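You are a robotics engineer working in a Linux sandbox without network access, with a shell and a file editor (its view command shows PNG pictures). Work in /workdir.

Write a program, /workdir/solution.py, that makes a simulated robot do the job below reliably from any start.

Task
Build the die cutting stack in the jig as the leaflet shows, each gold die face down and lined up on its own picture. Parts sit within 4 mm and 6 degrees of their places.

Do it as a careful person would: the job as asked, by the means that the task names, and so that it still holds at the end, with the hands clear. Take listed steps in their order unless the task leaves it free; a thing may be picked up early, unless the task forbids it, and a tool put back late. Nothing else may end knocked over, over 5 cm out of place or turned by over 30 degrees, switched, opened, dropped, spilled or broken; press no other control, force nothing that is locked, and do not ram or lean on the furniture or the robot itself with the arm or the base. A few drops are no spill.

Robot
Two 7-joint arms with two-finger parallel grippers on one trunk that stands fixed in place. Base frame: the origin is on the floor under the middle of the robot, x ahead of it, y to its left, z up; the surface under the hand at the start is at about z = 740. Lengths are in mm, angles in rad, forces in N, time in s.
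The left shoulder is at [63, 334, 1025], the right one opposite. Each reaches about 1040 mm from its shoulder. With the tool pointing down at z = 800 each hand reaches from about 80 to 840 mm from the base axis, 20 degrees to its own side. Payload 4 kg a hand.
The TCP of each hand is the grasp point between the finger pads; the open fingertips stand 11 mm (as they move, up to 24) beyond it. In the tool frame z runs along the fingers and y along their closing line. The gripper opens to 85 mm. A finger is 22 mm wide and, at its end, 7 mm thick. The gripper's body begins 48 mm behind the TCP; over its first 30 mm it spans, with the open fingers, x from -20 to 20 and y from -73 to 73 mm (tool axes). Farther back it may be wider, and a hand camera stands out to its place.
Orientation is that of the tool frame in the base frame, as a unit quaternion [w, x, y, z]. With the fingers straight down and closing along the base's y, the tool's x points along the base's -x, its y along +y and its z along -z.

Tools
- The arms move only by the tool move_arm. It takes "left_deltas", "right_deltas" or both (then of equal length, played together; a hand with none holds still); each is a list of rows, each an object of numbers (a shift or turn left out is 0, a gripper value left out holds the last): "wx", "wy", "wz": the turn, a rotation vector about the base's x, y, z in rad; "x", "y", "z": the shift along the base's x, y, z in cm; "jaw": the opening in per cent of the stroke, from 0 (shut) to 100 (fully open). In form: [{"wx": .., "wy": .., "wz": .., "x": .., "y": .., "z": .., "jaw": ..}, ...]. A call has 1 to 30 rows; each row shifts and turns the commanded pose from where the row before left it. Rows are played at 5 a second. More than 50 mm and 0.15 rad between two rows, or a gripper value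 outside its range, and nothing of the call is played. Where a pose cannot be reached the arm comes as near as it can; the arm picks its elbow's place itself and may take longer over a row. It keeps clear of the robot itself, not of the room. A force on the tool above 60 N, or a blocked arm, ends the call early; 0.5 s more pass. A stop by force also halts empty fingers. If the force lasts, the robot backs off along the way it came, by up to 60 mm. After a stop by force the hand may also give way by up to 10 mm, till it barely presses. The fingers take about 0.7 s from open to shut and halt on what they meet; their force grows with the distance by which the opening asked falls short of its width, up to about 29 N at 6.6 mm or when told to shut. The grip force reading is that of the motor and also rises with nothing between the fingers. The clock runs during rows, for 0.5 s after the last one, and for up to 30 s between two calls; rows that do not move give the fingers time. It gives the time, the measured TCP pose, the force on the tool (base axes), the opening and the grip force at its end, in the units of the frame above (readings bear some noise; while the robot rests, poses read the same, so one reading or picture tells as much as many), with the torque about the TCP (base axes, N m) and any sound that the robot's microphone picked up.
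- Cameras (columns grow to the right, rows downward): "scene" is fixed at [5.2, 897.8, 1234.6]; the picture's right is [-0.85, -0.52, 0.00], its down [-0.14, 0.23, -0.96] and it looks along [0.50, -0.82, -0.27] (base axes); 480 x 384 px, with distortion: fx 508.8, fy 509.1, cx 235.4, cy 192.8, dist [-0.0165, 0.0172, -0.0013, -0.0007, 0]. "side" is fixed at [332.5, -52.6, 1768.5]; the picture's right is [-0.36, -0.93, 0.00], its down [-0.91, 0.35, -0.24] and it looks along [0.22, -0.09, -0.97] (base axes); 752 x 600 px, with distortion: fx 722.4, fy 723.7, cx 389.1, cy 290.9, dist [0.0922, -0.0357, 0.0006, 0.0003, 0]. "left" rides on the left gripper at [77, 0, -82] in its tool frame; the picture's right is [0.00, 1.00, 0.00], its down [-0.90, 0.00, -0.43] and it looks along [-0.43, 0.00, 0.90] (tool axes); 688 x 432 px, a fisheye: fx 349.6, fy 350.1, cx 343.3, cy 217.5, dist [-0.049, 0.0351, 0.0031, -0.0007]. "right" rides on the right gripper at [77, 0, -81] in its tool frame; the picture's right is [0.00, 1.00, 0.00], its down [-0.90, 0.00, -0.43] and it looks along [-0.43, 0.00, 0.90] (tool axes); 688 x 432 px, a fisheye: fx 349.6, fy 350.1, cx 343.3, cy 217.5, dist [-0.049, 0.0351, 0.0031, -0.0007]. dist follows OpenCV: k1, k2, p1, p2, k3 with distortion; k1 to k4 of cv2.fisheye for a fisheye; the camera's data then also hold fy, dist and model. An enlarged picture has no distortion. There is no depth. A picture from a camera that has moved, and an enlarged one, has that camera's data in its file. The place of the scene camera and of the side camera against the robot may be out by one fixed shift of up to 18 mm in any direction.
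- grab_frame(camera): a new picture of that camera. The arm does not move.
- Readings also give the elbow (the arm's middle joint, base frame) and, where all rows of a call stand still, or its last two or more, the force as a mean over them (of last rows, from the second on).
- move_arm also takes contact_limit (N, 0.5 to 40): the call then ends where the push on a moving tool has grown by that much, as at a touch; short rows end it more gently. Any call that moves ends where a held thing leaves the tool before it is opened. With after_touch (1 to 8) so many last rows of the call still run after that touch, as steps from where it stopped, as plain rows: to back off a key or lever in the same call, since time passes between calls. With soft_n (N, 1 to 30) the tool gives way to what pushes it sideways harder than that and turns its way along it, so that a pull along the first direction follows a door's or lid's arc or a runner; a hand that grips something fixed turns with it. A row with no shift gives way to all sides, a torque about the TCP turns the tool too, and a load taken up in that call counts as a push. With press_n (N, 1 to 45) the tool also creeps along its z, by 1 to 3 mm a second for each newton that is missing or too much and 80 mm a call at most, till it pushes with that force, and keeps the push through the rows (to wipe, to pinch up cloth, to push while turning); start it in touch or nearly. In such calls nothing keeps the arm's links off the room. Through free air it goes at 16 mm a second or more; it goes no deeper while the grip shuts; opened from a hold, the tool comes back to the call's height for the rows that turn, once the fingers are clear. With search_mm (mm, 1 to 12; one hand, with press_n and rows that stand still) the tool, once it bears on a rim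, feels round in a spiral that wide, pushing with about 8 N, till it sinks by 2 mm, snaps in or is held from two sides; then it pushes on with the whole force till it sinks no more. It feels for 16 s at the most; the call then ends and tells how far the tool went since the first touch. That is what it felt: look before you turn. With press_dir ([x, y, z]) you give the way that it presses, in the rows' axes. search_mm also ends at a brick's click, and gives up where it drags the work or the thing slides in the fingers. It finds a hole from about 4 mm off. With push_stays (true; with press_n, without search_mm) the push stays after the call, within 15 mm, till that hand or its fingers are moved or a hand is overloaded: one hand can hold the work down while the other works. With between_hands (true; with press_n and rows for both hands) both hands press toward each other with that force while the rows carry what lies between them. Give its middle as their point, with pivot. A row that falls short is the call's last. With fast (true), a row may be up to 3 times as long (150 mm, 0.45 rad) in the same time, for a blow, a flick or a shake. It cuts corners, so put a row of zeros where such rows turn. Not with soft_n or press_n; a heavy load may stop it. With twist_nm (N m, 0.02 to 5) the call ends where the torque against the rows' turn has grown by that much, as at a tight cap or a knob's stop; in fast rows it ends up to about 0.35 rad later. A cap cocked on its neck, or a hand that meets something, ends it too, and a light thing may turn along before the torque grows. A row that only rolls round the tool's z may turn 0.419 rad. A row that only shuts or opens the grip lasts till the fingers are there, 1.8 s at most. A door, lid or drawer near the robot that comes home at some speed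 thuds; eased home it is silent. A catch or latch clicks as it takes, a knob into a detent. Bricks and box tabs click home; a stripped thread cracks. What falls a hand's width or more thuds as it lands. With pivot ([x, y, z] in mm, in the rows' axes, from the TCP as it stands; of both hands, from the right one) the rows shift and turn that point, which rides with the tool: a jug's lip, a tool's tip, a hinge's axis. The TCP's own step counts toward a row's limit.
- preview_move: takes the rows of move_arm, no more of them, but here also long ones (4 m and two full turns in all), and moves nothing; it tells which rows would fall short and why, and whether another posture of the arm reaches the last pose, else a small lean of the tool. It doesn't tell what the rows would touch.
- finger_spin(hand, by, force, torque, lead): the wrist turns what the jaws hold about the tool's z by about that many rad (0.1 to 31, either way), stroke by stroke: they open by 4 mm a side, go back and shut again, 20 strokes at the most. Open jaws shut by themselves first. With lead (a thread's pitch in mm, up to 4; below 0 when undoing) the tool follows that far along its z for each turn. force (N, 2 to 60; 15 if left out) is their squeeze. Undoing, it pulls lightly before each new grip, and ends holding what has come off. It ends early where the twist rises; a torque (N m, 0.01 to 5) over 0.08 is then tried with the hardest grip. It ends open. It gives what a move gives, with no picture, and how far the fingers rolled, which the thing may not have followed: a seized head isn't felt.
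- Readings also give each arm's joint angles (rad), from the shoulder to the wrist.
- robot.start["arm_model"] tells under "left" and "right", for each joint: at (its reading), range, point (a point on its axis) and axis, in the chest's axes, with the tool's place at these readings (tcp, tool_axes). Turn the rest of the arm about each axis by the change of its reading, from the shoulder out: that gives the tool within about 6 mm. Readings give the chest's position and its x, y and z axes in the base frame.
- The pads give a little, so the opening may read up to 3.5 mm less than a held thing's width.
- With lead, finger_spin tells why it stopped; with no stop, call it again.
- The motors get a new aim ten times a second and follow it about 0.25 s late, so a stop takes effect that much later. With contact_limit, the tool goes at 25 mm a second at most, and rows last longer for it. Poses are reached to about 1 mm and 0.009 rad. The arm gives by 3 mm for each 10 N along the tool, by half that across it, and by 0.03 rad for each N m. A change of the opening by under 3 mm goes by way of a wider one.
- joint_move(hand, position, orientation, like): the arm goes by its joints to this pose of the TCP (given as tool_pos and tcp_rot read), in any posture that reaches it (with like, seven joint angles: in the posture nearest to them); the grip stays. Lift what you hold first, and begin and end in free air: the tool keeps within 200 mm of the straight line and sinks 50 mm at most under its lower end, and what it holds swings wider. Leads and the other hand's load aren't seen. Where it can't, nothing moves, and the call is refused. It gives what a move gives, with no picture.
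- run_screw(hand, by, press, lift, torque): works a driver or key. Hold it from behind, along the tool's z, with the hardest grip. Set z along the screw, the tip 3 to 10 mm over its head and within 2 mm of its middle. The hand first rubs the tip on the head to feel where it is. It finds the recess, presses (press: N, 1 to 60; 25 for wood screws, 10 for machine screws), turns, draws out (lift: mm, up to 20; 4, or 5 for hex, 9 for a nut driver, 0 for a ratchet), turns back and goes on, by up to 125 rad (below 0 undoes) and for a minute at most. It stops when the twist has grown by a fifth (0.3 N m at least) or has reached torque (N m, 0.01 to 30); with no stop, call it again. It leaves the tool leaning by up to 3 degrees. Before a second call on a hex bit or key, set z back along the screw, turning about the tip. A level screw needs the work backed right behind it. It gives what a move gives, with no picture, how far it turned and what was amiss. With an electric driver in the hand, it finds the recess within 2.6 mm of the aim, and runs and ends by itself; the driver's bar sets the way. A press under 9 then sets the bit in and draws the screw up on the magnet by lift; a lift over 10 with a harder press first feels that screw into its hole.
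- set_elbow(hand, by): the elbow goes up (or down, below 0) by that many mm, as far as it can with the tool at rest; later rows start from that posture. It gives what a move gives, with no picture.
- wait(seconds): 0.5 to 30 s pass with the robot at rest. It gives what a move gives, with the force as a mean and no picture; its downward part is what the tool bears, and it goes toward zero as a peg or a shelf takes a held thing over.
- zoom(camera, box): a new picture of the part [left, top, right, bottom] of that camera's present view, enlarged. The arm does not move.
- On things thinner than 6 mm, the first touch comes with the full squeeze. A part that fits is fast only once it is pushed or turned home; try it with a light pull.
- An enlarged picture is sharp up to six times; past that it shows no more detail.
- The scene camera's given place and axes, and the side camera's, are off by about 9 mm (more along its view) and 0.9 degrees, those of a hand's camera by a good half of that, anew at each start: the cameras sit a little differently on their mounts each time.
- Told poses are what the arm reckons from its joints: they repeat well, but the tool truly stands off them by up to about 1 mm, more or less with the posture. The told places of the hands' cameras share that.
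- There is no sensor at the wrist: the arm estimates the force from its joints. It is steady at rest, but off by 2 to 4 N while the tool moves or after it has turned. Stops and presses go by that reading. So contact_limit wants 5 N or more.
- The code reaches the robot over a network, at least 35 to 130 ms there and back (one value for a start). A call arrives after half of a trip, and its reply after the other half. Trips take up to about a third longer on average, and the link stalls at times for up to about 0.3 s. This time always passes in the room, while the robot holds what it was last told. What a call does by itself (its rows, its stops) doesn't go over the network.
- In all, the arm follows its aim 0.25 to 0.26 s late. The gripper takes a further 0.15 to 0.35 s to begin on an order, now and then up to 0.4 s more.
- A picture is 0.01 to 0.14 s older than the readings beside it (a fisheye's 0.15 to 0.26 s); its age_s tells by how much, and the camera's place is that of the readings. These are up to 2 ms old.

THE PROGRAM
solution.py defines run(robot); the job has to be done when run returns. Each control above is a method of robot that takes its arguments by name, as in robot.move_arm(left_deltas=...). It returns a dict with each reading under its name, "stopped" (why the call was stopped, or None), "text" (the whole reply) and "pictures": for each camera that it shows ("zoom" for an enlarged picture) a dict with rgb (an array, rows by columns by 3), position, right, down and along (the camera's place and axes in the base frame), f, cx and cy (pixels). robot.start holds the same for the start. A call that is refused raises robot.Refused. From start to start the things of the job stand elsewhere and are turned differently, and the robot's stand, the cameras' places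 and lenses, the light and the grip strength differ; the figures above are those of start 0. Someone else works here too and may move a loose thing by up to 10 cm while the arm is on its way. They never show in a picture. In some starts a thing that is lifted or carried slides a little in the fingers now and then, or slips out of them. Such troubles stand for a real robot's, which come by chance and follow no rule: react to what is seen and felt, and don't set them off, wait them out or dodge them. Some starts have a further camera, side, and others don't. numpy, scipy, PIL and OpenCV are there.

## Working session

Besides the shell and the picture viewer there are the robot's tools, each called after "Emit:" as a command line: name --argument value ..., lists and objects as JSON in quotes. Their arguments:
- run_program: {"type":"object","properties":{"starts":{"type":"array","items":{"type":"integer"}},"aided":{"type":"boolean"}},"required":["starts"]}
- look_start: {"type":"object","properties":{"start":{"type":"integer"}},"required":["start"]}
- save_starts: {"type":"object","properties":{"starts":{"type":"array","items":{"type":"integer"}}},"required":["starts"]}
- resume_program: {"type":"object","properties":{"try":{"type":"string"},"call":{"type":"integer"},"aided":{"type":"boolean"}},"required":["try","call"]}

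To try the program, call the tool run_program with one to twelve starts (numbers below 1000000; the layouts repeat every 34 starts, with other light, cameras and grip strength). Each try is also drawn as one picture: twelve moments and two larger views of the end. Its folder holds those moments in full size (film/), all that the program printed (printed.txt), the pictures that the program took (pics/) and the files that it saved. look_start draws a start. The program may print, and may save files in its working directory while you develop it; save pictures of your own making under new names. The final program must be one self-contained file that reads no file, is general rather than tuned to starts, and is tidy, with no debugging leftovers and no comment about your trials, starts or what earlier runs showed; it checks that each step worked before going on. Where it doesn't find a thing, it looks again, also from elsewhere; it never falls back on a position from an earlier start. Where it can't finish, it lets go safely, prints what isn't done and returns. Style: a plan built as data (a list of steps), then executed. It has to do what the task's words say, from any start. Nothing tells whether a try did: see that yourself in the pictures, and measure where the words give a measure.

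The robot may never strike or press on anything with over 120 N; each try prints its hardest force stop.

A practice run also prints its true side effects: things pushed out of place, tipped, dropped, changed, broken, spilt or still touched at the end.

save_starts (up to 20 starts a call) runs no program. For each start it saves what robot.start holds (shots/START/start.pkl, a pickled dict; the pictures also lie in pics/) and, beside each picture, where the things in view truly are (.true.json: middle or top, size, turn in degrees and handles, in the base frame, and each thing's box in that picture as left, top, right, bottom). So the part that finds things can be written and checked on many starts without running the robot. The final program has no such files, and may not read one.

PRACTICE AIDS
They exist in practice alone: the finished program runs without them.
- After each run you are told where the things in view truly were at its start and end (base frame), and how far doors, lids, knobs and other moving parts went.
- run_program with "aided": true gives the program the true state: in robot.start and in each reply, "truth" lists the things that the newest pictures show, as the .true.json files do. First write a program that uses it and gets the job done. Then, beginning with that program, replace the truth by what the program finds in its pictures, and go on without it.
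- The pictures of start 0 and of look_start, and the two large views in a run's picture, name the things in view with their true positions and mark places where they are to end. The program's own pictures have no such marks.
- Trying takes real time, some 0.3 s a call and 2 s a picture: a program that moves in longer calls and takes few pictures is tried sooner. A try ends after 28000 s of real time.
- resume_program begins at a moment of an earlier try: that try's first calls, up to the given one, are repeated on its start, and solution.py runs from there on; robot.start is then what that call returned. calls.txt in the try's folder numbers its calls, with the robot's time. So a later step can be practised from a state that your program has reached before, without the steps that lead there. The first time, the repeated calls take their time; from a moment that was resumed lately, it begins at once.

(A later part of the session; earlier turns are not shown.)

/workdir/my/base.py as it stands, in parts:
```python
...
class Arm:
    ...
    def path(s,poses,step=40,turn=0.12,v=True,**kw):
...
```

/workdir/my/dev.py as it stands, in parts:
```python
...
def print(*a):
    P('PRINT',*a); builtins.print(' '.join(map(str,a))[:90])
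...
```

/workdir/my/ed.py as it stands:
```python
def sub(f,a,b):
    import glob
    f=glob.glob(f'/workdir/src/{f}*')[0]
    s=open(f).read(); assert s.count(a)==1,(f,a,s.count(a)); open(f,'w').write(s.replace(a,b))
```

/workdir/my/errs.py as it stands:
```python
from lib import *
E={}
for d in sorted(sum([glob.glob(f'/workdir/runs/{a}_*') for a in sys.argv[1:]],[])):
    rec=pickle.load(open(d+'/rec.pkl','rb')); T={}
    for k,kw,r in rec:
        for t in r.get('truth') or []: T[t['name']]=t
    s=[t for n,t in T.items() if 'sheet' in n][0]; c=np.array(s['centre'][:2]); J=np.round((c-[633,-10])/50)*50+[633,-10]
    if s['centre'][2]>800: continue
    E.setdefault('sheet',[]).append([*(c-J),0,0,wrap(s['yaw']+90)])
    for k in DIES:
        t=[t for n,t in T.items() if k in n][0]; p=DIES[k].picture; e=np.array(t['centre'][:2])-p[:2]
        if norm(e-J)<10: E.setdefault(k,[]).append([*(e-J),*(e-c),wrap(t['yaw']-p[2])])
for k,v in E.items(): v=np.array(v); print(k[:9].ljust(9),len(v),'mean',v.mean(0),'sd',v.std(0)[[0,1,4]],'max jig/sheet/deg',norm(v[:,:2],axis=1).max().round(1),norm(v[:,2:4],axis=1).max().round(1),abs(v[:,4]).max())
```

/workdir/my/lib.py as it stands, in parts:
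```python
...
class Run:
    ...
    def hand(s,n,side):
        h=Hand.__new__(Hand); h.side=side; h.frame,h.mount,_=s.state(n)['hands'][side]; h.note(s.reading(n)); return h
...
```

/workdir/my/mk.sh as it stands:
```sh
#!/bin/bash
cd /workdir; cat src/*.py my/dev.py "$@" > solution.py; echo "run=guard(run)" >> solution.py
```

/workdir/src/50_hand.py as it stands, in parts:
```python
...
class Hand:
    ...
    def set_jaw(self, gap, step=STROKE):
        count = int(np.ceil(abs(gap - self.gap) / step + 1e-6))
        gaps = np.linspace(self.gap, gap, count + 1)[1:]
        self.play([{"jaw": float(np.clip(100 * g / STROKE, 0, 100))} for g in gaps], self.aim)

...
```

Emit:
run_program --starts '[100,101,102,103,104,105,106,107,108,109,110,111]' --aided true

```text
start 100: the program ran to its end; ended at 582 s after 325 calls; force stops 0; side effects: none; picture: runs/034_start100/film.png
truly, at the start (base frame, mm): green cutting plate middle [647.0, 120.0, 827.0], turned -76.0 degrees; garden topper sheet middle [659.0, 71.0, 826.0], turned -76.0 degrees; wild rose die middle [494.0, -443.0, 776.0], turned -78.0 degrees; butterfly die middle [679.0, -338.0, 776.0], turned -153.0 degrees; tulip die middle [510.0, -373.0, 776.0], turned -78.0 degrees; heart die middle [568.0, -458.0, 776.0], turned -130.0 degrees; teacup die middle [527.0, -303.0, 776.0], turned -68.0 degrees; bow die middle [586.0, -390.0, 776.0], turned -118.0 degrees; bluebird die middle [647.0, -479.0, 776.0], turned -83.0 degrees; oak leaf die middle [601.0, -320.0, 776.0], turned -98.0 degrees; gift tag die middle [664.0, -409.0, 776.0], turned -113.0 degrees; milky shim middle [635.0, 168.0, 827.0], turned -76.0 degrees; green cutting plate middle [623.0, 217.0, 827.0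], turned -76.0 degrees; plate rack middle [642.0, 142.0, 759.0], turned -76.0 degrees; die board middle [587.0, -391.0, 758.0], turned -103.0 degrees
truly, at the end (base frame, mm): green cutting plate middle [634.0, -109.0, 792.0], turned -90.0 degrees; garden topper sheet middle [633.0, -110.0, 793.0], turned -90.0 degrees; wild rose die middle [680.0, -62.0, 794.0], turned -90.0 degrees; butterfly die middle [681.0, -108.0, 794.0], turned -110.0 degrees; tulip die middle [681.0, -158.0, 794.0], turned -75.0 degrees; heart die middle [631.0, -62.0, 794.0], turned -103.0 degrees; teacup die middle [632.0, -110.0, 794.0], turned -89.0 degrees; bow die middle [633.0, -160.0, 794.0], turned -79.0 degrees; bluebird die middle [585.0, -64.0, 794.0], turned -88.0 degrees; oak leaf die middle [584.0, -109.0, 794.0], turned -125.0 degrees; gift tag die middle [587.0, -158.0, 794.0], turned -65.0 degrees; milky shim middle [633.0, -109.0, 795.0], turned -90.0 degrees; green cutting plate middle [633.0, -109.0, 797.0], turned -90.0 degrees; die board middle [587.0, -391.0, 758.0], turned -103.0 degrees
The stack is built.

start 101: the program ran to its end; ended at 612 s after 350 calls; force stops 0; side effects: none; picture: runs/034_start101/film.png
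truly, at the start (base frame, mm): green cutting plate middle [656.0, 189.0, 827.0], turned -93.0 degrees; garden topper sheet middle [653.0, 139.0, 826.0], turned -93.0 degrees; wild rose die middle [602.0, -361.0, 776.0], turned -63.0 degrees; butterfly die middle [753.0, -210.0, 776.0], turned -138.0 degrees; tulip die middle [599.0, -289.0, 776.0], turned -63.0 degrees; heart die middle [677.0, -356.0, 776.0], turned -115.0 degrees; teacup die middle [597.0, -217.0, 776.0], turned -53.0 degrees; bow die middle [677.0, -285.0, 776.0], turned -103.0 degrees; bluebird die middle [760.0, -355.0, 776.0], turned -68.0 degrees; oak leaf die middle [673.0, -214.0, 776.0], turned -83.0 degrees; gift tag die middle [758.0, -283.0, 776.0], turned -98.0 degrees; milky shim middle [659.0, 239.0, 827.0], turned -93.0 degrees; green cutting plate middle [661.0, 289.0, 827.0], turned -93.0 degrees; plate rack middle [657.0, 211.0, 759.0], turned -93.0 degrees; die board middle [678.0, -286.0, 758.0], turned -88.0 degrees
truly, at the end (base frame, mm): green cutting plate middle [683.0, -9.0, 792.0], turned -90.0 degrees; garden topper sheet middle [683.0, -10.0, 793.0], turned -90.0 degrees; wild rose die middle [732.0, 36.0, 794.0], turned -91.0 degrees; butterfly die middle [732.0, -9.0, 794.0], turned -109.0 degrees; tulip die middle [731.0, -58.0, 794.0], turned -74.0 degrees; heart die middle [683.0, 39.0, 794.0], turned -102.0 degrees; teacup die middle [683.0, -9.0, 794.0], turned -89.0 degrees; bow die middle [684.0, -59.0, 794.0], turned -80.0 degrees; bluebird die middle [635.0, 36.0, 794.0], turned -88.0 degrees; oak leaf die middle [635.0, -9.0, 794.0], turned -124.0 degrees; gift tag die middle [639.0, -57.0, 794.0], turned -65.0 degrees; milky shim middle [682.0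, -9.0, 795.0], turned -90.0 degrees; green cutting plate middle [683.0, -9.0, 797.0], turned -90.0 degrees; ink cube middle [598.0, -610.0, 750.0], turned -100.0 degrees
The stack is built.

start 102: the program ran to its end; ended at 610 s after 343 calls; force stops 0; side effects: none; picture: runs/034_start102/film.png
truly, at the start (base frame, mm): green cutting plate middle [595.0, 124.0, 827.0], turned -95.0 degrees; garden topper sheet middle [591.0, 74.0, 826.0], turned -95.0 degrees; wild rose die middle [544.0, -503.0, 776.0], turned -45.0 degrees; butterfly die middle [641.0, -312.0, 776.0], turned -120.0 degrees; tulip die middle [519.0, -435.0, 776.0], turned -45.0 degrees; heart die middle [614.0, -475.0, 776.0], turned -97.0 degrees; teacup die middle [495.0, -368.0, 776.0], turned -35.0 degrees; bow die middle [591.0, -408.0, 776.0], turned -85.0 degrees; bluebird die middle [692.0, -448.0, 776.0], turned -50.0 degrees; oak leaf die middle [566.0, -341.0, 776.0], turned -65.0 degrees; gift tag die middle [667.0, -380.0, 776.0], turned -80.0 degrees; milky shim middle [600.0, 174.0, 827.0], turned -95.0 degrees; green cutting plate middle [604.0, 223.0, 827.0], turned -95.0 degrees; die board middle [593.0, -408.0, 758.0], turned -70.0 degrees; plate rack middle [597.0, 146.0, 759.0], turned -95.0 degrees
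truly, at the end (base frame, mm): green cutting plate middle [633.0, -109.0, 792.0], turned -90.0 degrees; garden topper sheet middle [633.0, -108.0, 793.0], turned -90.0 degrees; wild rose die middle [682.0, -62.0, 794.0], turned -90.0 degrees; butterfly die middle [680.0, -106.0, 794.0], turned -110.0 degrees; tulip die middle [680.0, -156.0, 794.0], turned -73.0 degrees; heart die middle [631.0, -59.0, 794.0], turned -104.0 degrees; teacup die middle [634.0, -110.0, 794.0], turned -90.0 degrees; bow die middle [634.0, -157.0, 794.0], turned -80.0 degrees; bluebird die middle [586.0, -61.0, 794.0], turned -91.0 degrees; oak leaf die middle [585.0, -106.0, 794.0], turned -125.0 degrees; gift tag die middle [587.0, -154.0, 794.0], turned -65.0 degrees; milky shim middle [634.0, -109.0, 795.0], turned -90.0 degrees; green cutting plate middle [633.0, -109.0, 797.0], turned -90.0 degrees; die board middle [593.0, -408.0, 758.0], turned -70.0 degrees
The stack is built.

start 103: the program ran to its end; ended at 597 s after 321 calls; force stops 0; side effects: none; picture: runs/034_start103/film.png
truly, at the start (base frame, mm): green cutting plate middle [710.0, 177.0, 827.0], turned -61.0 degrees; garden topper sheet middle [734.0, 133.0, 826.0], turned -61.0 degrees; wild rose die middle [602.0, -402.0, 776.0], turned -66.0 degrees; butterfly die middle [760.0, -259.0, 776.0], turned -141.0 degrees; tulip die middle [603.0, -330.0, 776.0], turned -66.0 degrees; heart die middle [678.0, -401.0, 776.0], turned -118.0 degrees; teacup die middle [604.0, -258.0, 776.0], turned -56.0 degrees; bow die middle [680.0, -330.0, 776.0], turned -106.0 degrees; bluebird die middle [760.0, -404.0, 776.0], turned -71.0 degrees; oak leaf die middle [680.0, -259.0, 776.0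], turned -86.0 degrees; gift tag die middle [761.0, -332.0, 776.0], turned -101.0 degrees; milky shim middle [686.0, 221.0, 827.0], turned -61.0 degrees; green cutting plate middle [662.0, 264.0, 827.0], turned -61.0 degrees; die board middle [682.0, -331.0, 758.0], turned -91.0 degrees
truly, at the end (base frame, mm): green cutting plate middle [734.0, -109.0, 792.0], turned -90.0 degrees; garden topper sheet middle [732.0, -111.0, 793.0], turned -90.0 degrees; wild rose die middle [781.0, -63.0, 794.0], turned -91.0 degrees; butterfly die middle [781.0, -109.0, 794.0], turned -110.0 degrees; tulip die middle [780.0, -158.0, 794.0], turned -74.0 degrees; heart die middle [730.0, -61.0, 794.0], turned -101.0 degrees; teacup die middle [732.0, -110.0, 794.0], turned -90.0 degrees; bow die middle [733.0, -160.0, 794.0], turned -80.0 degrees; bluebird die middle [685.0, -64.0, 794.0], turned -90.0 degrees; oak leaf die middle [684.0, -107.0, 794.0], turned -127.0 degrees; gift tag die middle [686.0, -157.0, 794.0], turned -66.0 degrees; milky shim middle [733.0, -109.0, 795.0], turned -90.0 degrees; green cutting plate middle [734.0, -109.0, 797.0], turned -90.0 degrees
The stack is built.

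start 104: the program ran to its end; ended at 596 s after 325 calls; force stops 0; side effects: none; picture: runs/034_start104/film.png
truly, at the start (base frame, mm): green cutting plate middle [685.0, 86.0, 827.0], turned -83.0 degrees; garden topper sheet middle [691.0, 36.0, 826.0], turned -83.0 degrees; wild rose die middle [568.0, -473.0, 776.0], turned -61.0 degrees; butterfly die middle [714.0, -317.0, 776.0], turned -136.0 degrees; tulip die middle [563.0, -402.0, 776.0], turned -61.0 degrees; heart die middle [643.0, -466.0, 776.0], turned -113.0 degrees; teacup die middle [558.0, -330.0, 776.0], turned -51.0 degrees; bow die middle [640.0, -395.0, 776.0], turned -101.0 degrees; bluebird die middle [725.0, -462.0, 776.0], turned -66.0 degrees; oak leaf die middle [634.0, -324.0, 776.0], turned -81.0 degrees; gift tag die middle [721.0, -390.0, 776.0], turned -96.0 degrees; milky shim middle [678.0, 135.0, 827.0], turned -83.0 degrees; green cutting plate middle [672.0, 185.0, 827.0], turned -83.0 degrees; die board middle [642.0, -395.0, 758.0], turned -86.0 degrees; plate rack middle [682.0, 108.0, 759.0], turned -83.0 degrees
truly, at the end (base frame, mm): green cutting plate middle [632.0, -159.0, 792.0], turned -90.0 degrees; garden topper sheet middle [634.0, -161.0, 793.0], turned -90.0 degrees; wild rose die middle [681.0, -113.0, 794.0], turned -90.0 degrees; butterfly die middle [682.0, -158.0, 794.0], turned -109.0 degrees; tulip die middle [681.0, -208.0, 794.0], turned -75.0 degrees; heart die middle [633.0, -111.0, 794.0], turned -103.0 degrees; teacup die middle [634.0, -160.0, 794.0], turned -90.0 degrees; bow die middle [633.0, -209.0, 794.0], turned -79.0 degrees; bluebird die middle [585.0, -113.0, 794.0], turned -89.0 degrees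; oak leaf die middle [585.0, -158.0, 794.0], turned -127.0 degrees; gift tag die middle [589.0, -206.0, 794.0], turned -65.0 degrees; milky shim middle [632.0, -159.0, 795.0], turned -90.0 degrees; green cutting plate middle [633.0, -159.0, 797.0], turned -90.0 degrees; die board middle [642.0, -395.0, 758.0], turned -86.0 degrees
The stack is built.

start 105: the program ran to its end; ended at 603 s after 330 calls; force stops 0; side effects: none; picture: runs/034_start105/film.png
truly, at the start (base frame, mm): green cutting plate middle [670.0, 105.0, 827.0], turned -86.0 degrees; garden topper sheet middle [673.0, 55.0, 826.0], turned -86.0 degrees; wild rose die middle [544.0, -449.0, 776.0], turned -79.0 degrees; butterfly die middle [731.0, -345.0, 776.0], turned -154.0 degrees; tulip die middle [562.0, -379.0, 776.0], turned -79.0 degrees; heart die middle [618.0, -465.0, 776.0], turned -131.0 degrees; teacup die middle [579.0, -309.0, 776.0], turned -69.0 degrees; bow die middle [637.0, -397.0, 776.0], turned -119.0 degrees; bluebird die middle [698.0, -487.0, 776.0], turned -84.0 degrees; oak leaf die middle [653.0, -327.0, 776.0], turned -99.0 degrees; gift tag die middle [716.0, -416.0, 776.0], turned -114.0 degrees; milky shim middle [667.0, 155.0, 827.0], turned -86.0 degrees; green cutting plate middle [663.0, 205.0, 827.0], turned -86.0 degrees; die board middle [639.0, -397.0, 758.0], turned -104.0 degrees; plate rack middle [668.0, 127.0, 759.0], turned -86.0 degrees; ink cube middle [598.0, -710.0, 750.0], turned -100.0 degrees
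truly, at the end (base frame, mm): green cutting plate middle [684.0, -109.0, 792.0], turned -90.0 degrees; garden topper sheet middle [684.0, -109.0, 793.0], turned -90.0 degrees; wild rose die middle [732.0, -61.0, 794.0], turned -89.0 degrees; butterfly die middle [729.0, -107.0, 794.0], turned -109.0 degrees; tulip die middle [730.0, -155.0, 794.0], turned -75.0 degrees; heart die middle [681.0, -59.0, 794.0], turned -103.0 degrees; teacup die middle [684.0, -110.0, 794.0], turned -90.0 degrees; bow die middle [683.0, -158.0, 794.0], turned -77.0 degrees; bluebird die middle [634.0, -62.0, 794.0], turned -88.0 degrees; oak leaf die middle [635.0, -107.0, 794.0], turned -127.0 degrees; gift tag die middle [637.0, -155.0, 794.0], turned -62.0 degrees; milky shim middle [683.0, -109.0, 795.0], turned -90.0 degrees; green cutting plate middle [683.0, -109.0, 797.0], turned -90.0 degrees; die board middle [639.0, -397.0, 758.0], turned -104.0 degrees
The stack is built.

start 106: the program ran to its end; ended at 621 s after 332 calls; force stops 0; side effects: none; picture: runs/034_start106/film.png
truly, at the start (base frame, mm): green cutting plate middle [696.0, 66.0, 827.0], turned -111.0 degrees; garden topper sheet middle [678.0, 19.0, 826.0], turned -111.0 degrees; wild rose die middle [551.0, -517.0, 776.0], turned -69.0 degrees; butterfly die middle [718.0, -383.0, 776.0], turned -144.0 degrees; tulip die middle [557.0, -445.0, 776.0], turned -69.0 degrees; heart die middle [627.0, -520.0, 776.0], turned -121.0 degrees; teacup die middle [562.0, -374.0, 776.0], turned -59.0 degrees; bow die middle [634.0, -450.0, 776.0], turned -109.0 degrees; bluebird die middle [709.0, -528.0, 776.0], turned -74.0 degrees; oak leaf die middle [638.0, -378.0, 776.0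], turned -89.0 degrees; gift tag die middle [714.0, -456.0, 776.0], turned -104.0 degrees; milky shim middle [714.0, 112.0, 827.0], turned -111.0 degrees; green cutting plate middle [732.0, 159.0, 827.0], turned -111.0 degrees; die board middle [635.0, -450.0, 758.0], turned -94.0 degrees
truly, at the end (base frame, mm): green cutting plate middle [734.0, -209.0, 792.0], turned -90.0 degrees; garden topper sheet middle [733.0, -211.0, 793.0], turned -90.0 degrees; wild rose die middle [781.0, -162.0, 794.0], turned -91.0 degrees; butterfly die middle [781.0, -210.0, 794.0], turned -111.0 degrees; tulip die middle [781.0, -257.0, 794.0], turned -75.0 degrees; heart die middle [732.0, -162.0, 794.0], turned -104.0 degrees; teacup die middle [733.0, -209.0, 794.0], turned -89.0 degrees; bow die middle [733.0, -260.0, 794.0], turned -80.0 degrees; bluebird die middle [685.0, -163.0, 794.0], turned -89.0 degrees; oak leaf die middle [684.0, -208.0, 794.0], turned -126.0 degrees; gift tag die middle [686.0, -256.0, 794.0], turned -65.0 degrees; milky shim middle [734.0, -209.0, 795.0], turned -90.0 degrees; green cutting plate middle [732.0, -210.0, 797.0], turned -90.0 degrees; die board middle [635.0, -450.0, 758.0], turned -94.0 degrees
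The stack is built.

start 107: the program ran to its end; ended at 743 s after 417 calls; force stops 0; side effects: none; picture: runs/034_start107/film.png
truly, at the start (base frame, mm): green cutting plate middle [619.0, 60.0, 827.0], turned -100.0 degrees; garden topper sheet middle [610.0, 10.0, 826.0], turned -100.0 degrees; wild rose die middle [566.0, -537.0, 776.0], turned -77.0 degrees; butterfly die middle [750.0, -429.0, 776.0], turned -152.0 degrees; tulip die middle [581.0, -467.0, 776.0], turned -77.0 degrees; heart die middle [640.0, -551.0, 776.0], turned -129.0 degrees; teacup die middle [597.0, -397.0, 776.0], turned -67.0 degrees; bow die middle [657.0, -483.0, 776.0], turned -117.0 degrees; bluebird die middle [720.0, -571.0, 776.0], turned -82.0 degrees; oak leaf die middle [672.0, -413.0, 776.0], turned -97.0 degrees; gift tag die middle [736.0, -501.0, 776.0], turned -112.0 degrees; milky shim middle [628.0, 109.0, 827.0], turned -100.0 degrees; green cutting plate middle [636.0, 158.0, 827.0], turned -100.0 degrees; die board middle [658.0, -483.0, 758.0], turned -102.0 degrees
truly, at the end (base frame, mm): green cutting plate middle [684.0, -159.0, 792.0], turned -90.0 degrees; garden topper sheet middle [684.0, -160.0, 793.0], turned -90.0 degrees; wild rose die middle [731.0, -113.0, 794.0], turned -90.0 degrees; butterfly die middle [732.0, -156.0, 794.0], turned -109.0 degrees; tulip die middle [732.0, -207.0, 794.0], turned -76.0 degrees; heart die middle [683.0, -110.0, 794.0], turned -103.0 degrees; teacup die middle [685.0, -160.0, 794.0], turned -90.0 degrees; bow die middle [683.0, -207.0, 794.0], turned -80.0 degrees; bluebird die middle [637.0, -112.0, 794.0], turned -90.0 degrees; oak leaf die middle [635.0, -158.0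, 794.0], turned -127.0 degrees; gift tag die middle [639.0, -205.0, 794.0], turned -66.0 degrees; milky shim middle [683.0, -159.0, 795.0], turned -90.0 degrees; green cutting plate middle [683.0, -159.0, 797.0], turned -90.0 degrees; die board middle [658.0, -483.0, 758.0], turned -102.0 degrees
Trying to set the bow die on its picture: the fingers did not close on the bow die
Trying to set the bow die on its picture: the fingers did not close on the bow die
Trying to set the teacup die on its picture: the fingers did not close on the teacup die
Trying to set the heart die on its picture: the fingers did not close on the heart die
The stack is built.

start 108: the program ran to its end; ended at 608 s after 331 calls; force stops 0; side effects: none; picture: runs/034_start108/film.png
truly, at the start (base frame, mm): green cutting plate middle [649.0, 234.0, 827.0], turned -63.0 degrees; garden topper sheet middle [672.0, 189.0, 826.0], turned -63.0 degrees; wild rose die middle [541.0, -431.0, 776.0], turned -74.0 degrees; butterfly die middle [718.0, -311.0, 776.0], turned -149.0 degrees; tulip die middle [552.0, -360.0, 776.0], turned -74.0 degrees; heart die middle [616.0, -440.0, 776.0], turned -126.0 degrees; teacup die middle [563.0, -289.0, 776.0], turned -64.0 degrees; bow die middle [629.0, -371.0, 776.0], turned -114.0 degrees; bluebird die middle [697.0, -455.0, 776.0], turned -79.0 degrees; oak leaf die middle [639.0, -300.0, 776.0], turned -94.0 degrees; gift tag die middle [709.0, -383.0, 776.0], turned -109.0 degrees; milky shim middle [627.0, 278.0, 827.0], turned -63.0 degrees; green cutting plate middle [605.0, 323.0, 827.0], turned -63.0 degrees; plate rack middle [639.0, 254.0, 759.0], turned -63.0 degrees; die board middle [630.0, -371.0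, 758.0], turned -99.0 degrees
truly, at the end (base frame, mm): green cutting plate middle [633.0, -59.0, 792.0], turned -90.0 degrees; garden topper sheet middle [634.0, -59.0, 793.0], turned -90.0 degrees; wild rose die middle [681.0, -12.0, 794.0], turned -90.0 degrees; butterfly die middle [681.0, -57.0, 794.0], turned -110.0 degrees; tulip die middle [681.0, -107.0, 794.0], turned -75.0 degrees; heart die middle [633.0, -10.0, 794.0], turned -105.0 degrees; teacup die middle [635.0, -59.0, 794.0], turned -90.0 degrees; bow die middle [634.0, -108.0, 794.0], turned -80.0 degrees; bluebird die middle [585.0, -12.0, 794.0], turned -89.0 degrees; oak leaf die middle [586.0, -57.0, 794.0], turned -127.0 degrees; gift tag die middle [589.0, -105.0, 794.0], turned -66.0 degrees; milky shim middle [633.0, -59.0, 795.0], turned -90.0 degrees; green cutting plate middle [632.0, -59.0, 797.0], turned -90.0 degrees; die board middle [630.0, -371.0, 758.0], turned -99.0 degrees; ink cube middle [548.0, -660.0, 750.0], turned -100.0 degrees; plate rack middle [639.0, 254.0, 759.0], turned -63.0 degrees
The stack is built.

start 109: the program ran to its end; ended at 608 s after 322 calls; force stops 0; side effects: none; picture: runs/034_start109/film.png
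truly, at the start (base frame, mm): green cutting plate middle [713.0, 86.0, 827.0], turned -80.0 degrees; garden topper sheet middle [721.0, 36.0, 826.0], turned -80.0 degrees; wild rose die middle [583.0, -547.0, 776.0], turned -47.0 degrees; butterfly die middle [688.0, -361.0, 776.0], turned -122.0 degrees; tulip die middle [561.0, -478.0, 776.0], turned -47.0 degrees; heart die middle [654.0, -522.0, 776.0], turned -99.0 degrees; teacup die middle [540.0, -409.0, 776.0], turned -37.0 degrees; bow die middle [635.0, -454.0, 776.0], turned -87.0 degrees; bluebird die middle [733.0, -499.0, 776.0], turned -52.0 degrees; oak leaf die middle [612.0, -386.0, 776.0], turned -67.0 degrees; gift tag die middle [712.0, -430.0, 776.0], turned -82.0 degrees; milky shim middle [704.0, 135.0, 827.0], turned -80.0 degrees; green cutting plate middle [695.0, 184.0, 827.0], turned -80.0 degrees; die board middle [636.0, -454.0, 758.0], turned -72.0 degrees; plate rack middle [709.0, 108.0, 759.0], turned -80.0 degrees
truly, at the end (base frame, mm): green cutting plate middle [683.0, -159.0, 792.0], turned -90.0 degrees; garden topper sheet middle [683.0, -159.0, 793.0], turned -90.0 degrees; wild rose die middle [732.0, -111.0, 794.0], turned -89.0 degrees; butterfly die middle [729.0, -158.0, 794.0], turned -110.0 degrees; tulip die middle [730.0, -207.0, 794.0], turned -73.0 degrees; heart die middle [681.0, -110.0, 794.0], turned -104.0 degrees; teacup die middle [684.0, -161.0, 794.0], turned -90.0 degrees; bow die middle [683.0, -208.0, 794.0], turned -80.0 degrees; bluebird die middle [635.0, -112.0, 794.0], turned -88.0 degrees; oak leaf die middle [634.0, -157.0, 794.0], turned -127.0 degrees; gift tag die middle [637.0, -205.0, 794.0], turned -63.0 degrees; milky shim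 middle [683.0, -159.0, 795.0], turned -90.0 degrees; green cutting plate middle [682.0, -159.0, 797.0], turned -90.0 degrees; die board middle [636.0, -454.0, 758.0], turned -72.0 degrees
The stack is built.

start 110: the program ran to its end; ended at 630 s after 337 calls; force stops 0; side effects: none; picture: runs/034_start110/film.png
truly, at the start (base frame, mm): green cutting plate middle [684.0, 245.0, 827.0], turned -71.0 degrees; garden topper sheet middle [700.0, 197.0, 826.0], turned -71.0 degrees; wild rose die middle [582.0, -309.0, 776.0], turned -83.0 degrees; butterfly die middle [776.0, -220.0, 776.0], turned -158.0 degrees; tulip die middle [605.0, -241.0, 776.0], turned -83.0 degrees; heart die middle [655.0, -330.0, 776.0], turned -135.0 degrees; teacup die middle [628.0, -172.0, 776.0], turned -73.0 degrees; bow die middle [679.0, -264.0, 776.0], turned -123.0 degrees; bluebird die middle [732.0, -358.0, 776.0], turned -88.0 degrees; oak leaf die middle [700.0, -196.0, 776.0], turned -103.0 degrees; gift tag die middle [755.0, -290.0, 776.0], turned -118.0 degrees; milky shim middle [668.0, 292.0, 827.0], turned -71.0 degrees; green cutting plate middle [652.0, 340.0, 827.0], turned -71.0 degrees; die board middle [680.0, -265.0, 758.0], turned -108.0 degrees
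truly, at the end (base frame, mm): green cutting plate middle [733.0, -9.0, 792.0], turned -90.0 degrees; garden topper sheet middle [733.0, -9.0, 793.0], turned -90.0 degrees; wild rose die middle [782.0, 39.0, 794.0], turned -90.0 degrees; butterfly die middle [781.0, -7.0, 794.0], turned -111.0 degrees; tulip die middle [781.0, -56.0, 794.0], turned -74.0 degrees; heart die middle [731.0, 41.0, 794.0], turned -103.0 degrees; teacup die middle [731.0, -9.0, 794.0], turned -90.0 degrees; bow die middle [733.0, -58.0, 794.0], turned -79.0 degrees; bluebird die middle [685.0, 38.0, 794.0], turned -88.0 degrees; oak leaf die middle [685.0, -6.0, 794.0], turned -126.0 degrees; gift tag die middle [687.0, -54.0, 794.0], turned -63.0 degrees; milky shim middle [732.0, -9.0, 795.0], turned -90.0 degrees; green cutting plate middle [733.0, -9.0, 797.0], turned -90.0 degrees
The stack is built.

start 111: the program ran to its end; ended at 599 s after 340 calls; force stops 0; side effects: none; picture: runs/034_start111/film.png
truly, at the start (base frame, mm): green cutting plate middle [610.0, 244.0, 827.0], turned -106.0 degrees; garden topper sheet middle [596.0, 196.0, 826.0], turned -106.0 degrees; wild rose die middle [535.0, -367.0, 776.0], turned -83.0 degrees; butterfly die middle [729.0, -276.0, 776.0], turned -158.0 degrees; tulip die middle [557.0, -298.0, 776.0], turned -83.0 degrees; heart die middle [608.0, -387.0, 776.0], turned -135.0 degrees; teacup die middle [580.0, -230.0, 776.0], turned -73.0 degrees; bow die middle [631.0, -321.0, 776.0], turned -123.0 degrees; bluebird die middle [685.0, -415.0, 776.0], turned -88.0 degrees; oak leaf die middle [652.0, -252.0, 776.0], turned -103.0 degrees; gift tag die middle [708.0, -346.0, 776.0], turned -118.0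 degrees; milky shim middle [624.0, 292.0, 827.0], turned -106.0 degrees; green cutting plate middle [638.0, 340.0, 827.0], turned -106.0 degrees; plate rack middle [617.0, 266.0, 759.0], turned -106.0 degrees; die board middle [633.0, -322.0, 758.0], turned -108.0 degrees
truly, at the end (base frame, mm): green cutting plate middle [633.0, -9.0, 792.0], turned -90.0 degrees; garden topper sheet middle [634.0, -9.0, 793.0], turned -90.0 degrees; wild rose die middle [682.0, 39.0, 794.0], turned -90.0 degrees; butterfly die middle [681.0, -6.0, 794.0], turned -109.0 degrees; tulip die middle [681.0, -56.0, 794.0], turned -75.0 degrees; heart die middle [633.0, 41.0, 794.0], turned -104.0 degrees; teacup die middle [634.0, -9.0, 794.0], turned -90.0 degrees; bow die middle [633.0, -57.0, 794.0], turned -79.0 degrees; bluebird die middle [586.0, 39.0, 794.0], turned -90.0 degrees; oak leaf die middle [585.0, -7.0, 794.0], turned -125.0 degrees; gift tag die middle [588.0, -55.0, 794.0], turned -64.0 degrees; milky shim middle [633.0, -9.0, 795.0], turned -90.0 degrees; green cutting plate middle [634.0, -9.0, 797.0], turned -90.0 degrees; ink cube middle [548.0, -610.0, 750.0], turned -100.0 degrees; die board middle [633.0, -322.0, 758.0], turned -108.0 degrees; plate rack middle [616.0, 266.0, 759.0], turned -106.0 degrees
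The stack is built.
```

```bash
cd /workdir && python3 my/errs.py 034; grep -h -E "STOP|NOTE|PRINT" runs/034_*/log.txt | cut -c1-150 | sed 's/[0-9]\+/N/g' | sort | uniq -c; grep -E "die grip|PRINT|felt|cal |STEP" runs/034_start107/log.txt | cut -c1-200; for s in 100 101 102; do grep "die grip" runs/034_start$s/log.txt | cut -c1-60 | tr '\n' ';'; echo; done
```

```text
sheet     12 mean [0.33 0.33 0.   0.   0.  ] sd [0.62 0.94 0.  ] max jig/sheet/deg 2.0 0.0 0.0
tulip     12 mean [-0.05  0.48 -0.38  0.15  0.5 ] sd [0.6  0.95 0.87] max jig/sheet/deg 2.5 2.3 2.0
butterfly 12 mean [ 0.53  0.32  0.2  -0.02  0.25] sd [0.99 1.26 0.72] max jig/sheet/deg 2.5 2.3 1.0
wild rose 12 mean [ 0.82 -0.18  0.48 -0.52 -0.08] sd [0.64 0.95 0.64] max jig/sheet/deg 2.5 2.5 1.0
bow       12 mean [ 0.45  0.18  0.12 -0.15  0.58] sd [0.43 1.11 0.86] max jig/sheet/deg 2.0 1.8 3.0
teacup    12 mean [0.42 0.33 0.08 0.   0.25] sd [1.19 0.62 0.43] max jig/sheet/deg 2.2 2.2 1.0
heart     12 mean [ 0.23  0.35 -0.1   0.02 -1.25] sd [1.07 1.09 1.01] max jig/sheet/deg 2.1 1.7 3.0
gift tag  12 mean [0.78 1.02 0.45 0.68 0.42] sd [1.11 1.19 1.26] max jig/sheet/deg 2.7 2.2 3.0
oak leaf  12 mean [ 0.15  0.38 -0.18  0.05 -1.08] sd [0.6  0.95 1.04] max jig/sheet/deg 1.8 1.8 2.0
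bluebird  12 mean [ 0.35 -0.1   0.02 -0.43  1.  ] sd [0.72 1.04 1.  ] max jig/sheet/deg 2.1 2.0 2.0
     12 PRINT The stack is built.
      2 PRINT Trying to set the bow die on its picture: the fingers did not close on the bow die
      1 PRINT Trying to set the heart die on its picture: the fingers did not close on the heart die
      1 PRINT Trying to set the teacup die on its picture: the fingers did not close on the teacup die
STEP 0 find the jig and calibrate the cameras on it 0.0 0.34
  18 cal right [ 683.47 -160.06  789.65    0.     -0.     -0.12] [ 1.99  0.98 -3.12  0.26 -0.11  0.17] [0.84 0.82 0.88 0.96 0.9  1.  ]
  31 cal left [ 683.31 -160.15  789.97   -0.     -0.     -0.09] [-3.36 -3.83 -7.07 -0.41  0.14 -0.  ] [0.93 0.83 0.84 0.96 0.82 0.99]
STEP 32 lay the bottom plate 78.2 3.06
STEP 59 seat the bottom plate 136.8 6.92
STEP 64 feel the height of the bottom plate 145.3 7.93
  69 felt 0.17 789.82
STEP 69 lay the topper sheet 152.7 7.95
STEP 96 centre the topper sheet 210.5 12.94
STEP 117 set the tulip die on its picture 242.2 17.28
  126 die grip 29.51 29.6 6.9
STEP 134 set the butterfly die on its picture 267.9 18.72
  141 die grip 32.99 32.5 7.0
STEP 149 set the wild rose die on its picture 289.9 20.34
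  156 die grip 43.96 43.5 6.9
STEP 164 set the bow die on its picture 314.6 21.94
  171 die grip 34.26 34.4 5.9
PRINT Trying to set the bow die on its picture: the fingers did not close on the bow die
STEP 179 set the bow die on its picture 341.5 23.71
  188 die grip 34.26 34.4 5.9
PRINT Trying to set the bow die on its picture: the fingers did not close on the bow die
STEP 196 set the bow die on its picture 367.3 25.45
  205 die grip 34.26 34.4 6.4
STEP 222 set the teacup die on its picture 406.0 27.95
  229 die grip 28.99 28.9 5.3
PRINT Trying to set the teacup die on its picture: the fingers did not close on the teacup die
STEP 237 set the teacup die on its picture 435.5 29.25
  246 die grip 28.99 28.9 6.5
STEP 254 set the heart die on its picture 461.5 30.71
  261 die grip 35.87 35.9 5.6
PRINT Trying to set the heart die on its picture: the fingers did not close on the heart die
STEP 269 set the heart die on its picture 487.1 31.54
  278 die grip 35.87 35.9 6.5
STEP 286 set the gift tag die on its picture 511.8 32.97
  293 die grip 26.02 26.0 6.2
STEP 301 set the oak leaf die on its picture 534.5 34.31
  308 die grip 28.61 28.3 6.0
STEP 316 set the bluebird die on its picture 555.4 35.88
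  323 die grip 43.65 43.5 6.2
STEP 331 check all dies 579.2 37.48
STEP 343 lay the shim 593.0 39.08
STEP 370 seat the shim 652.0 43.47
STEP 375 lay the top plate 660.6 44.68
STEP 402 seat the top plate 717.5 49.11
STEP 407 check the finished stack 726.0 50.23
PRINT The stack is built.
  116 die grip 29.51 29.6 10.8;  131 die grip 32.99 32.0 11.3;  155 die grip 43.96 43.6 7.7;  169 die grip 34.26 34.4 10.1;  184 die grip 28.99 28.8 8.4;  198 die grip 35.87 36.0 10.0;  213 die grip 26.02 26.0 8.1;  227 die grip 28.61 28.8 10.9;  241 die grip 43.65 43.6 11.3;
  126 die grip 29.51 29.2 8.2;  141 die grip 32.99 32.4 10.3;  156 die grip 43.96 43.6 7.1;  171 die grip 34.26 34.5 9.4;  186 die grip 28.99 28.9 9.2;  200 die grip 35.87 36.0 10.2;  215 die grip 26.02 26.0 7.5;  230 die grip 28.61 28.9 9.0;  254 die grip 43.65 43.6 10.0;
  116 die grip 29.51 29.6 17.9;  130 die grip 32.99 32.5 16.3;  144 die grip 43.96 43.7 15.1;  158 die grip 34.26 34.1 15.8;  172 die grip 28.99 28.9 17.6;  186 die grip 35.87 35.9 16.1;  200 die grip 26.02 25.5 12.8;  214 die grip 28.61 28.3 13.2;  228 die grip 43.65 43.9 16.5;
```

```bash
cd /workdir && cat > my/t.py <<'EOF'
import glob,pickle
o=[]
for d in sorted(glob.glob('runs/0[23][0248]_*')):
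    try: rec=pickle.load(open(d+'/rec.pkl','rb'))
    except: continue
    if len(rec)<60: continue
    l=max(r.get('left_gripper_force',0) for k,kw,r in rec); r_=max(r.get('right_gripper_force',0) for k,kw,r in rec)
    o.append(f"{d[5:].replace('_start',':')} {l:.0f}/{r_:.0f}")
print(', '.join(o))
EOF
python3 my/t.py; cat my/slides.py; python3 my/slides.py 034 2>&1 | tail -30; sed -n '/set the bow/,/teacup/p' runs/034_start107/log.txt | tail -22 | cut -c1-140
```

```text
024:6 0/17, 028:0 25/25, 028:1 25/25, 028:10 26/26, 028:13 40/40, 028:16 18/18, 028:2 35/35, 028:3 28/28, 028:4 31/31, 028:5 25/25, 028:7 39/39, 028:8 21/21, 028:9 0/0, 030:45 41/41, 030:46 33/33, 030:48 31/31, 030:49 20/19, 030:51 37/37, 030:52 29/29, 030:53 19/19, 030:54 20/20, 030:55 29/29, 030:58 32/32, 030:64 21/21, 030:67 36/36, 032:56 17/17, 032:57 37/37, 032:59 21/21, 032:60 29/29, 032:61 31/31, 032:62 36/36, 032:63 24/24, 032:65 25/25, 032:66 20/20, 032:69 25/25, 032:76 27/27, 032:84 24/23, 034:100 26/26, 034:101 23/23, 034:102 41/41, 034:103 22/22, 034:104 39/39, 034:105 39/39, 034:106 36/36, 034:107 19/20, 034:108 21/21, 034:109 38/38, 034:110 21/21, 034:111 32/32
from lib import *
for f in sorted(sum([glob.glob(f'/workdir/runs/{a}_*/log.txt') for a in sys.argv[1:]],[])):
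    for l in open(f):
        m=re.search(r'(die held|held \w+) \[(.*)\]',l)
        if m:
            v=np.array(m[2].split(),float)
            if (m[1]=='die held' and (abs(v[:2]).max()>2.8 or abs(v[2])>1.5 or abs(v[3:5]).max()>3.2 or abs(v[5])>6)) or (m[1]!='die held' and (abs(v[:3]).max()>3.2 or abs(v[3:]).max()>1.2)): print(f.split('/')[3],l.strip())
034_start100 84 held left [-0.13 -4.86  1.49  0.01  0.28 -0.2 ] 0.98 0.4
034_start100 91 held right [-0.48  6.47  0.17  0.06  0.2   0.01] 0.99 0.4
034_start101 47 held left [-3.94  1.33 -0.9   0.51 -0.02 -0.7 ] 1.0 3.2
034_start103 47 held left [-3.97  1.09  0.1   0.87  0.11 -0.42] 1.0 3.2
034_start104 296 held left [-3.6   1.17 -1.62 -0.24 -0.11 -0.13] 1.0 3.2
034_start106 47 held left [-1.52  3.4   0.39 -0.01  0.98 -0.27] 1.0 3.3
034_start106 312 held right [ 3.23 -1.7   1.12  0.   -0.23  0.64] 1.0 3.3
034_start107 47 held left [-3.27  3.52 -0.28 -0.14  0.56 -0.63] 1.0 3.2
034_start107 54 held right [ 2.86 -3.37  1.32 -0.08  0.07  0.33] 1.0 3.2
034_start107 365 held right [ 1.05 -0.19  0.52  1.34 -0.02  0.13] 0.97 0.8
034_start108 279 held right [ 0.17  0.45  0.11  1.28  0.13 -0.04] 0.98 0.7
034_start110 47 held left [ 2.46 -5.54  0.18  0.26 -0.56  0.08] 0.99 3.2
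034_start110 308 held left [-3.9   1.67  0.12  0.55 -0.15 -0.12] 1.0 3.2
  171 die grip 34.26 34.4 5.9
PRINT Trying to set the bow die on its picture: the fingers did not close on the bow die
STEP 179 set the bow die on its picture 341.5 23.71
  181 spot bow [  13.56  -41.7  -119.31] 0.97 True
  183 spot bow [ 1.24  0.08 -0.  ] 1.0 True
  186 spot bow [ 0.37  0.14 -0.01] 1.0 True
  188 die grip 34.26 34.4 5.9
PRINT Trying to set the bow die on its picture: the fingers did not close on the bow die
STEP 196 set the bow die on its picture 367.3 25.45
  198 spot bow [  13.68  -41.57 -121.6 ] 0.97 True
  200 spot bow [ 1.22 -0.3  -0.04] 1.0 True
  203 spot bow [ 0.51 -0.22 -0.01] 1.0 True
  205 die grip 34.26 34.4 6.4
  207 spot bow [-1.23  0.34 -1.37] 1.0 True
  207 die held [-1.23  0.34  0.86 -0.02 -0.64 -1.37] 34.4
  209 at release [-0.13 -0.1  -0.03  0.1  -0.23 -0.35] 34.4 6.0
  213 spot bow [ 1.22  0.89 -0.03] 1.0 True
  213 die set bow [ 1.22  0.89 -0.03] 1
  217 drag 0.03 -0.24 0.54 [ 0.5 -1.4  3.7]
  222 spot bow [-0.73 -0.97 -0.1 ] 1.0 True
  222 die slid bow [-0.73 -0.97 -0.1 ] 1
STEP 222 set the teacup die on its picture 406.0 27.95
```

```bash
cd /workdir && cat > my/t.py <<'EOF'
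import sys; sys.path.insert(0,'my')
from ed import sub
sub('64', """    if hand.squeeze < 10:
        hand.set_jaw(hand.gap - 3.5)""", """    if hand.squeeze < 10:
        hand.set_jaw(hand.gap - 5.2)""")
EOF
python3 my/t.py && my/mk.sh
```

```text
(no output)
```

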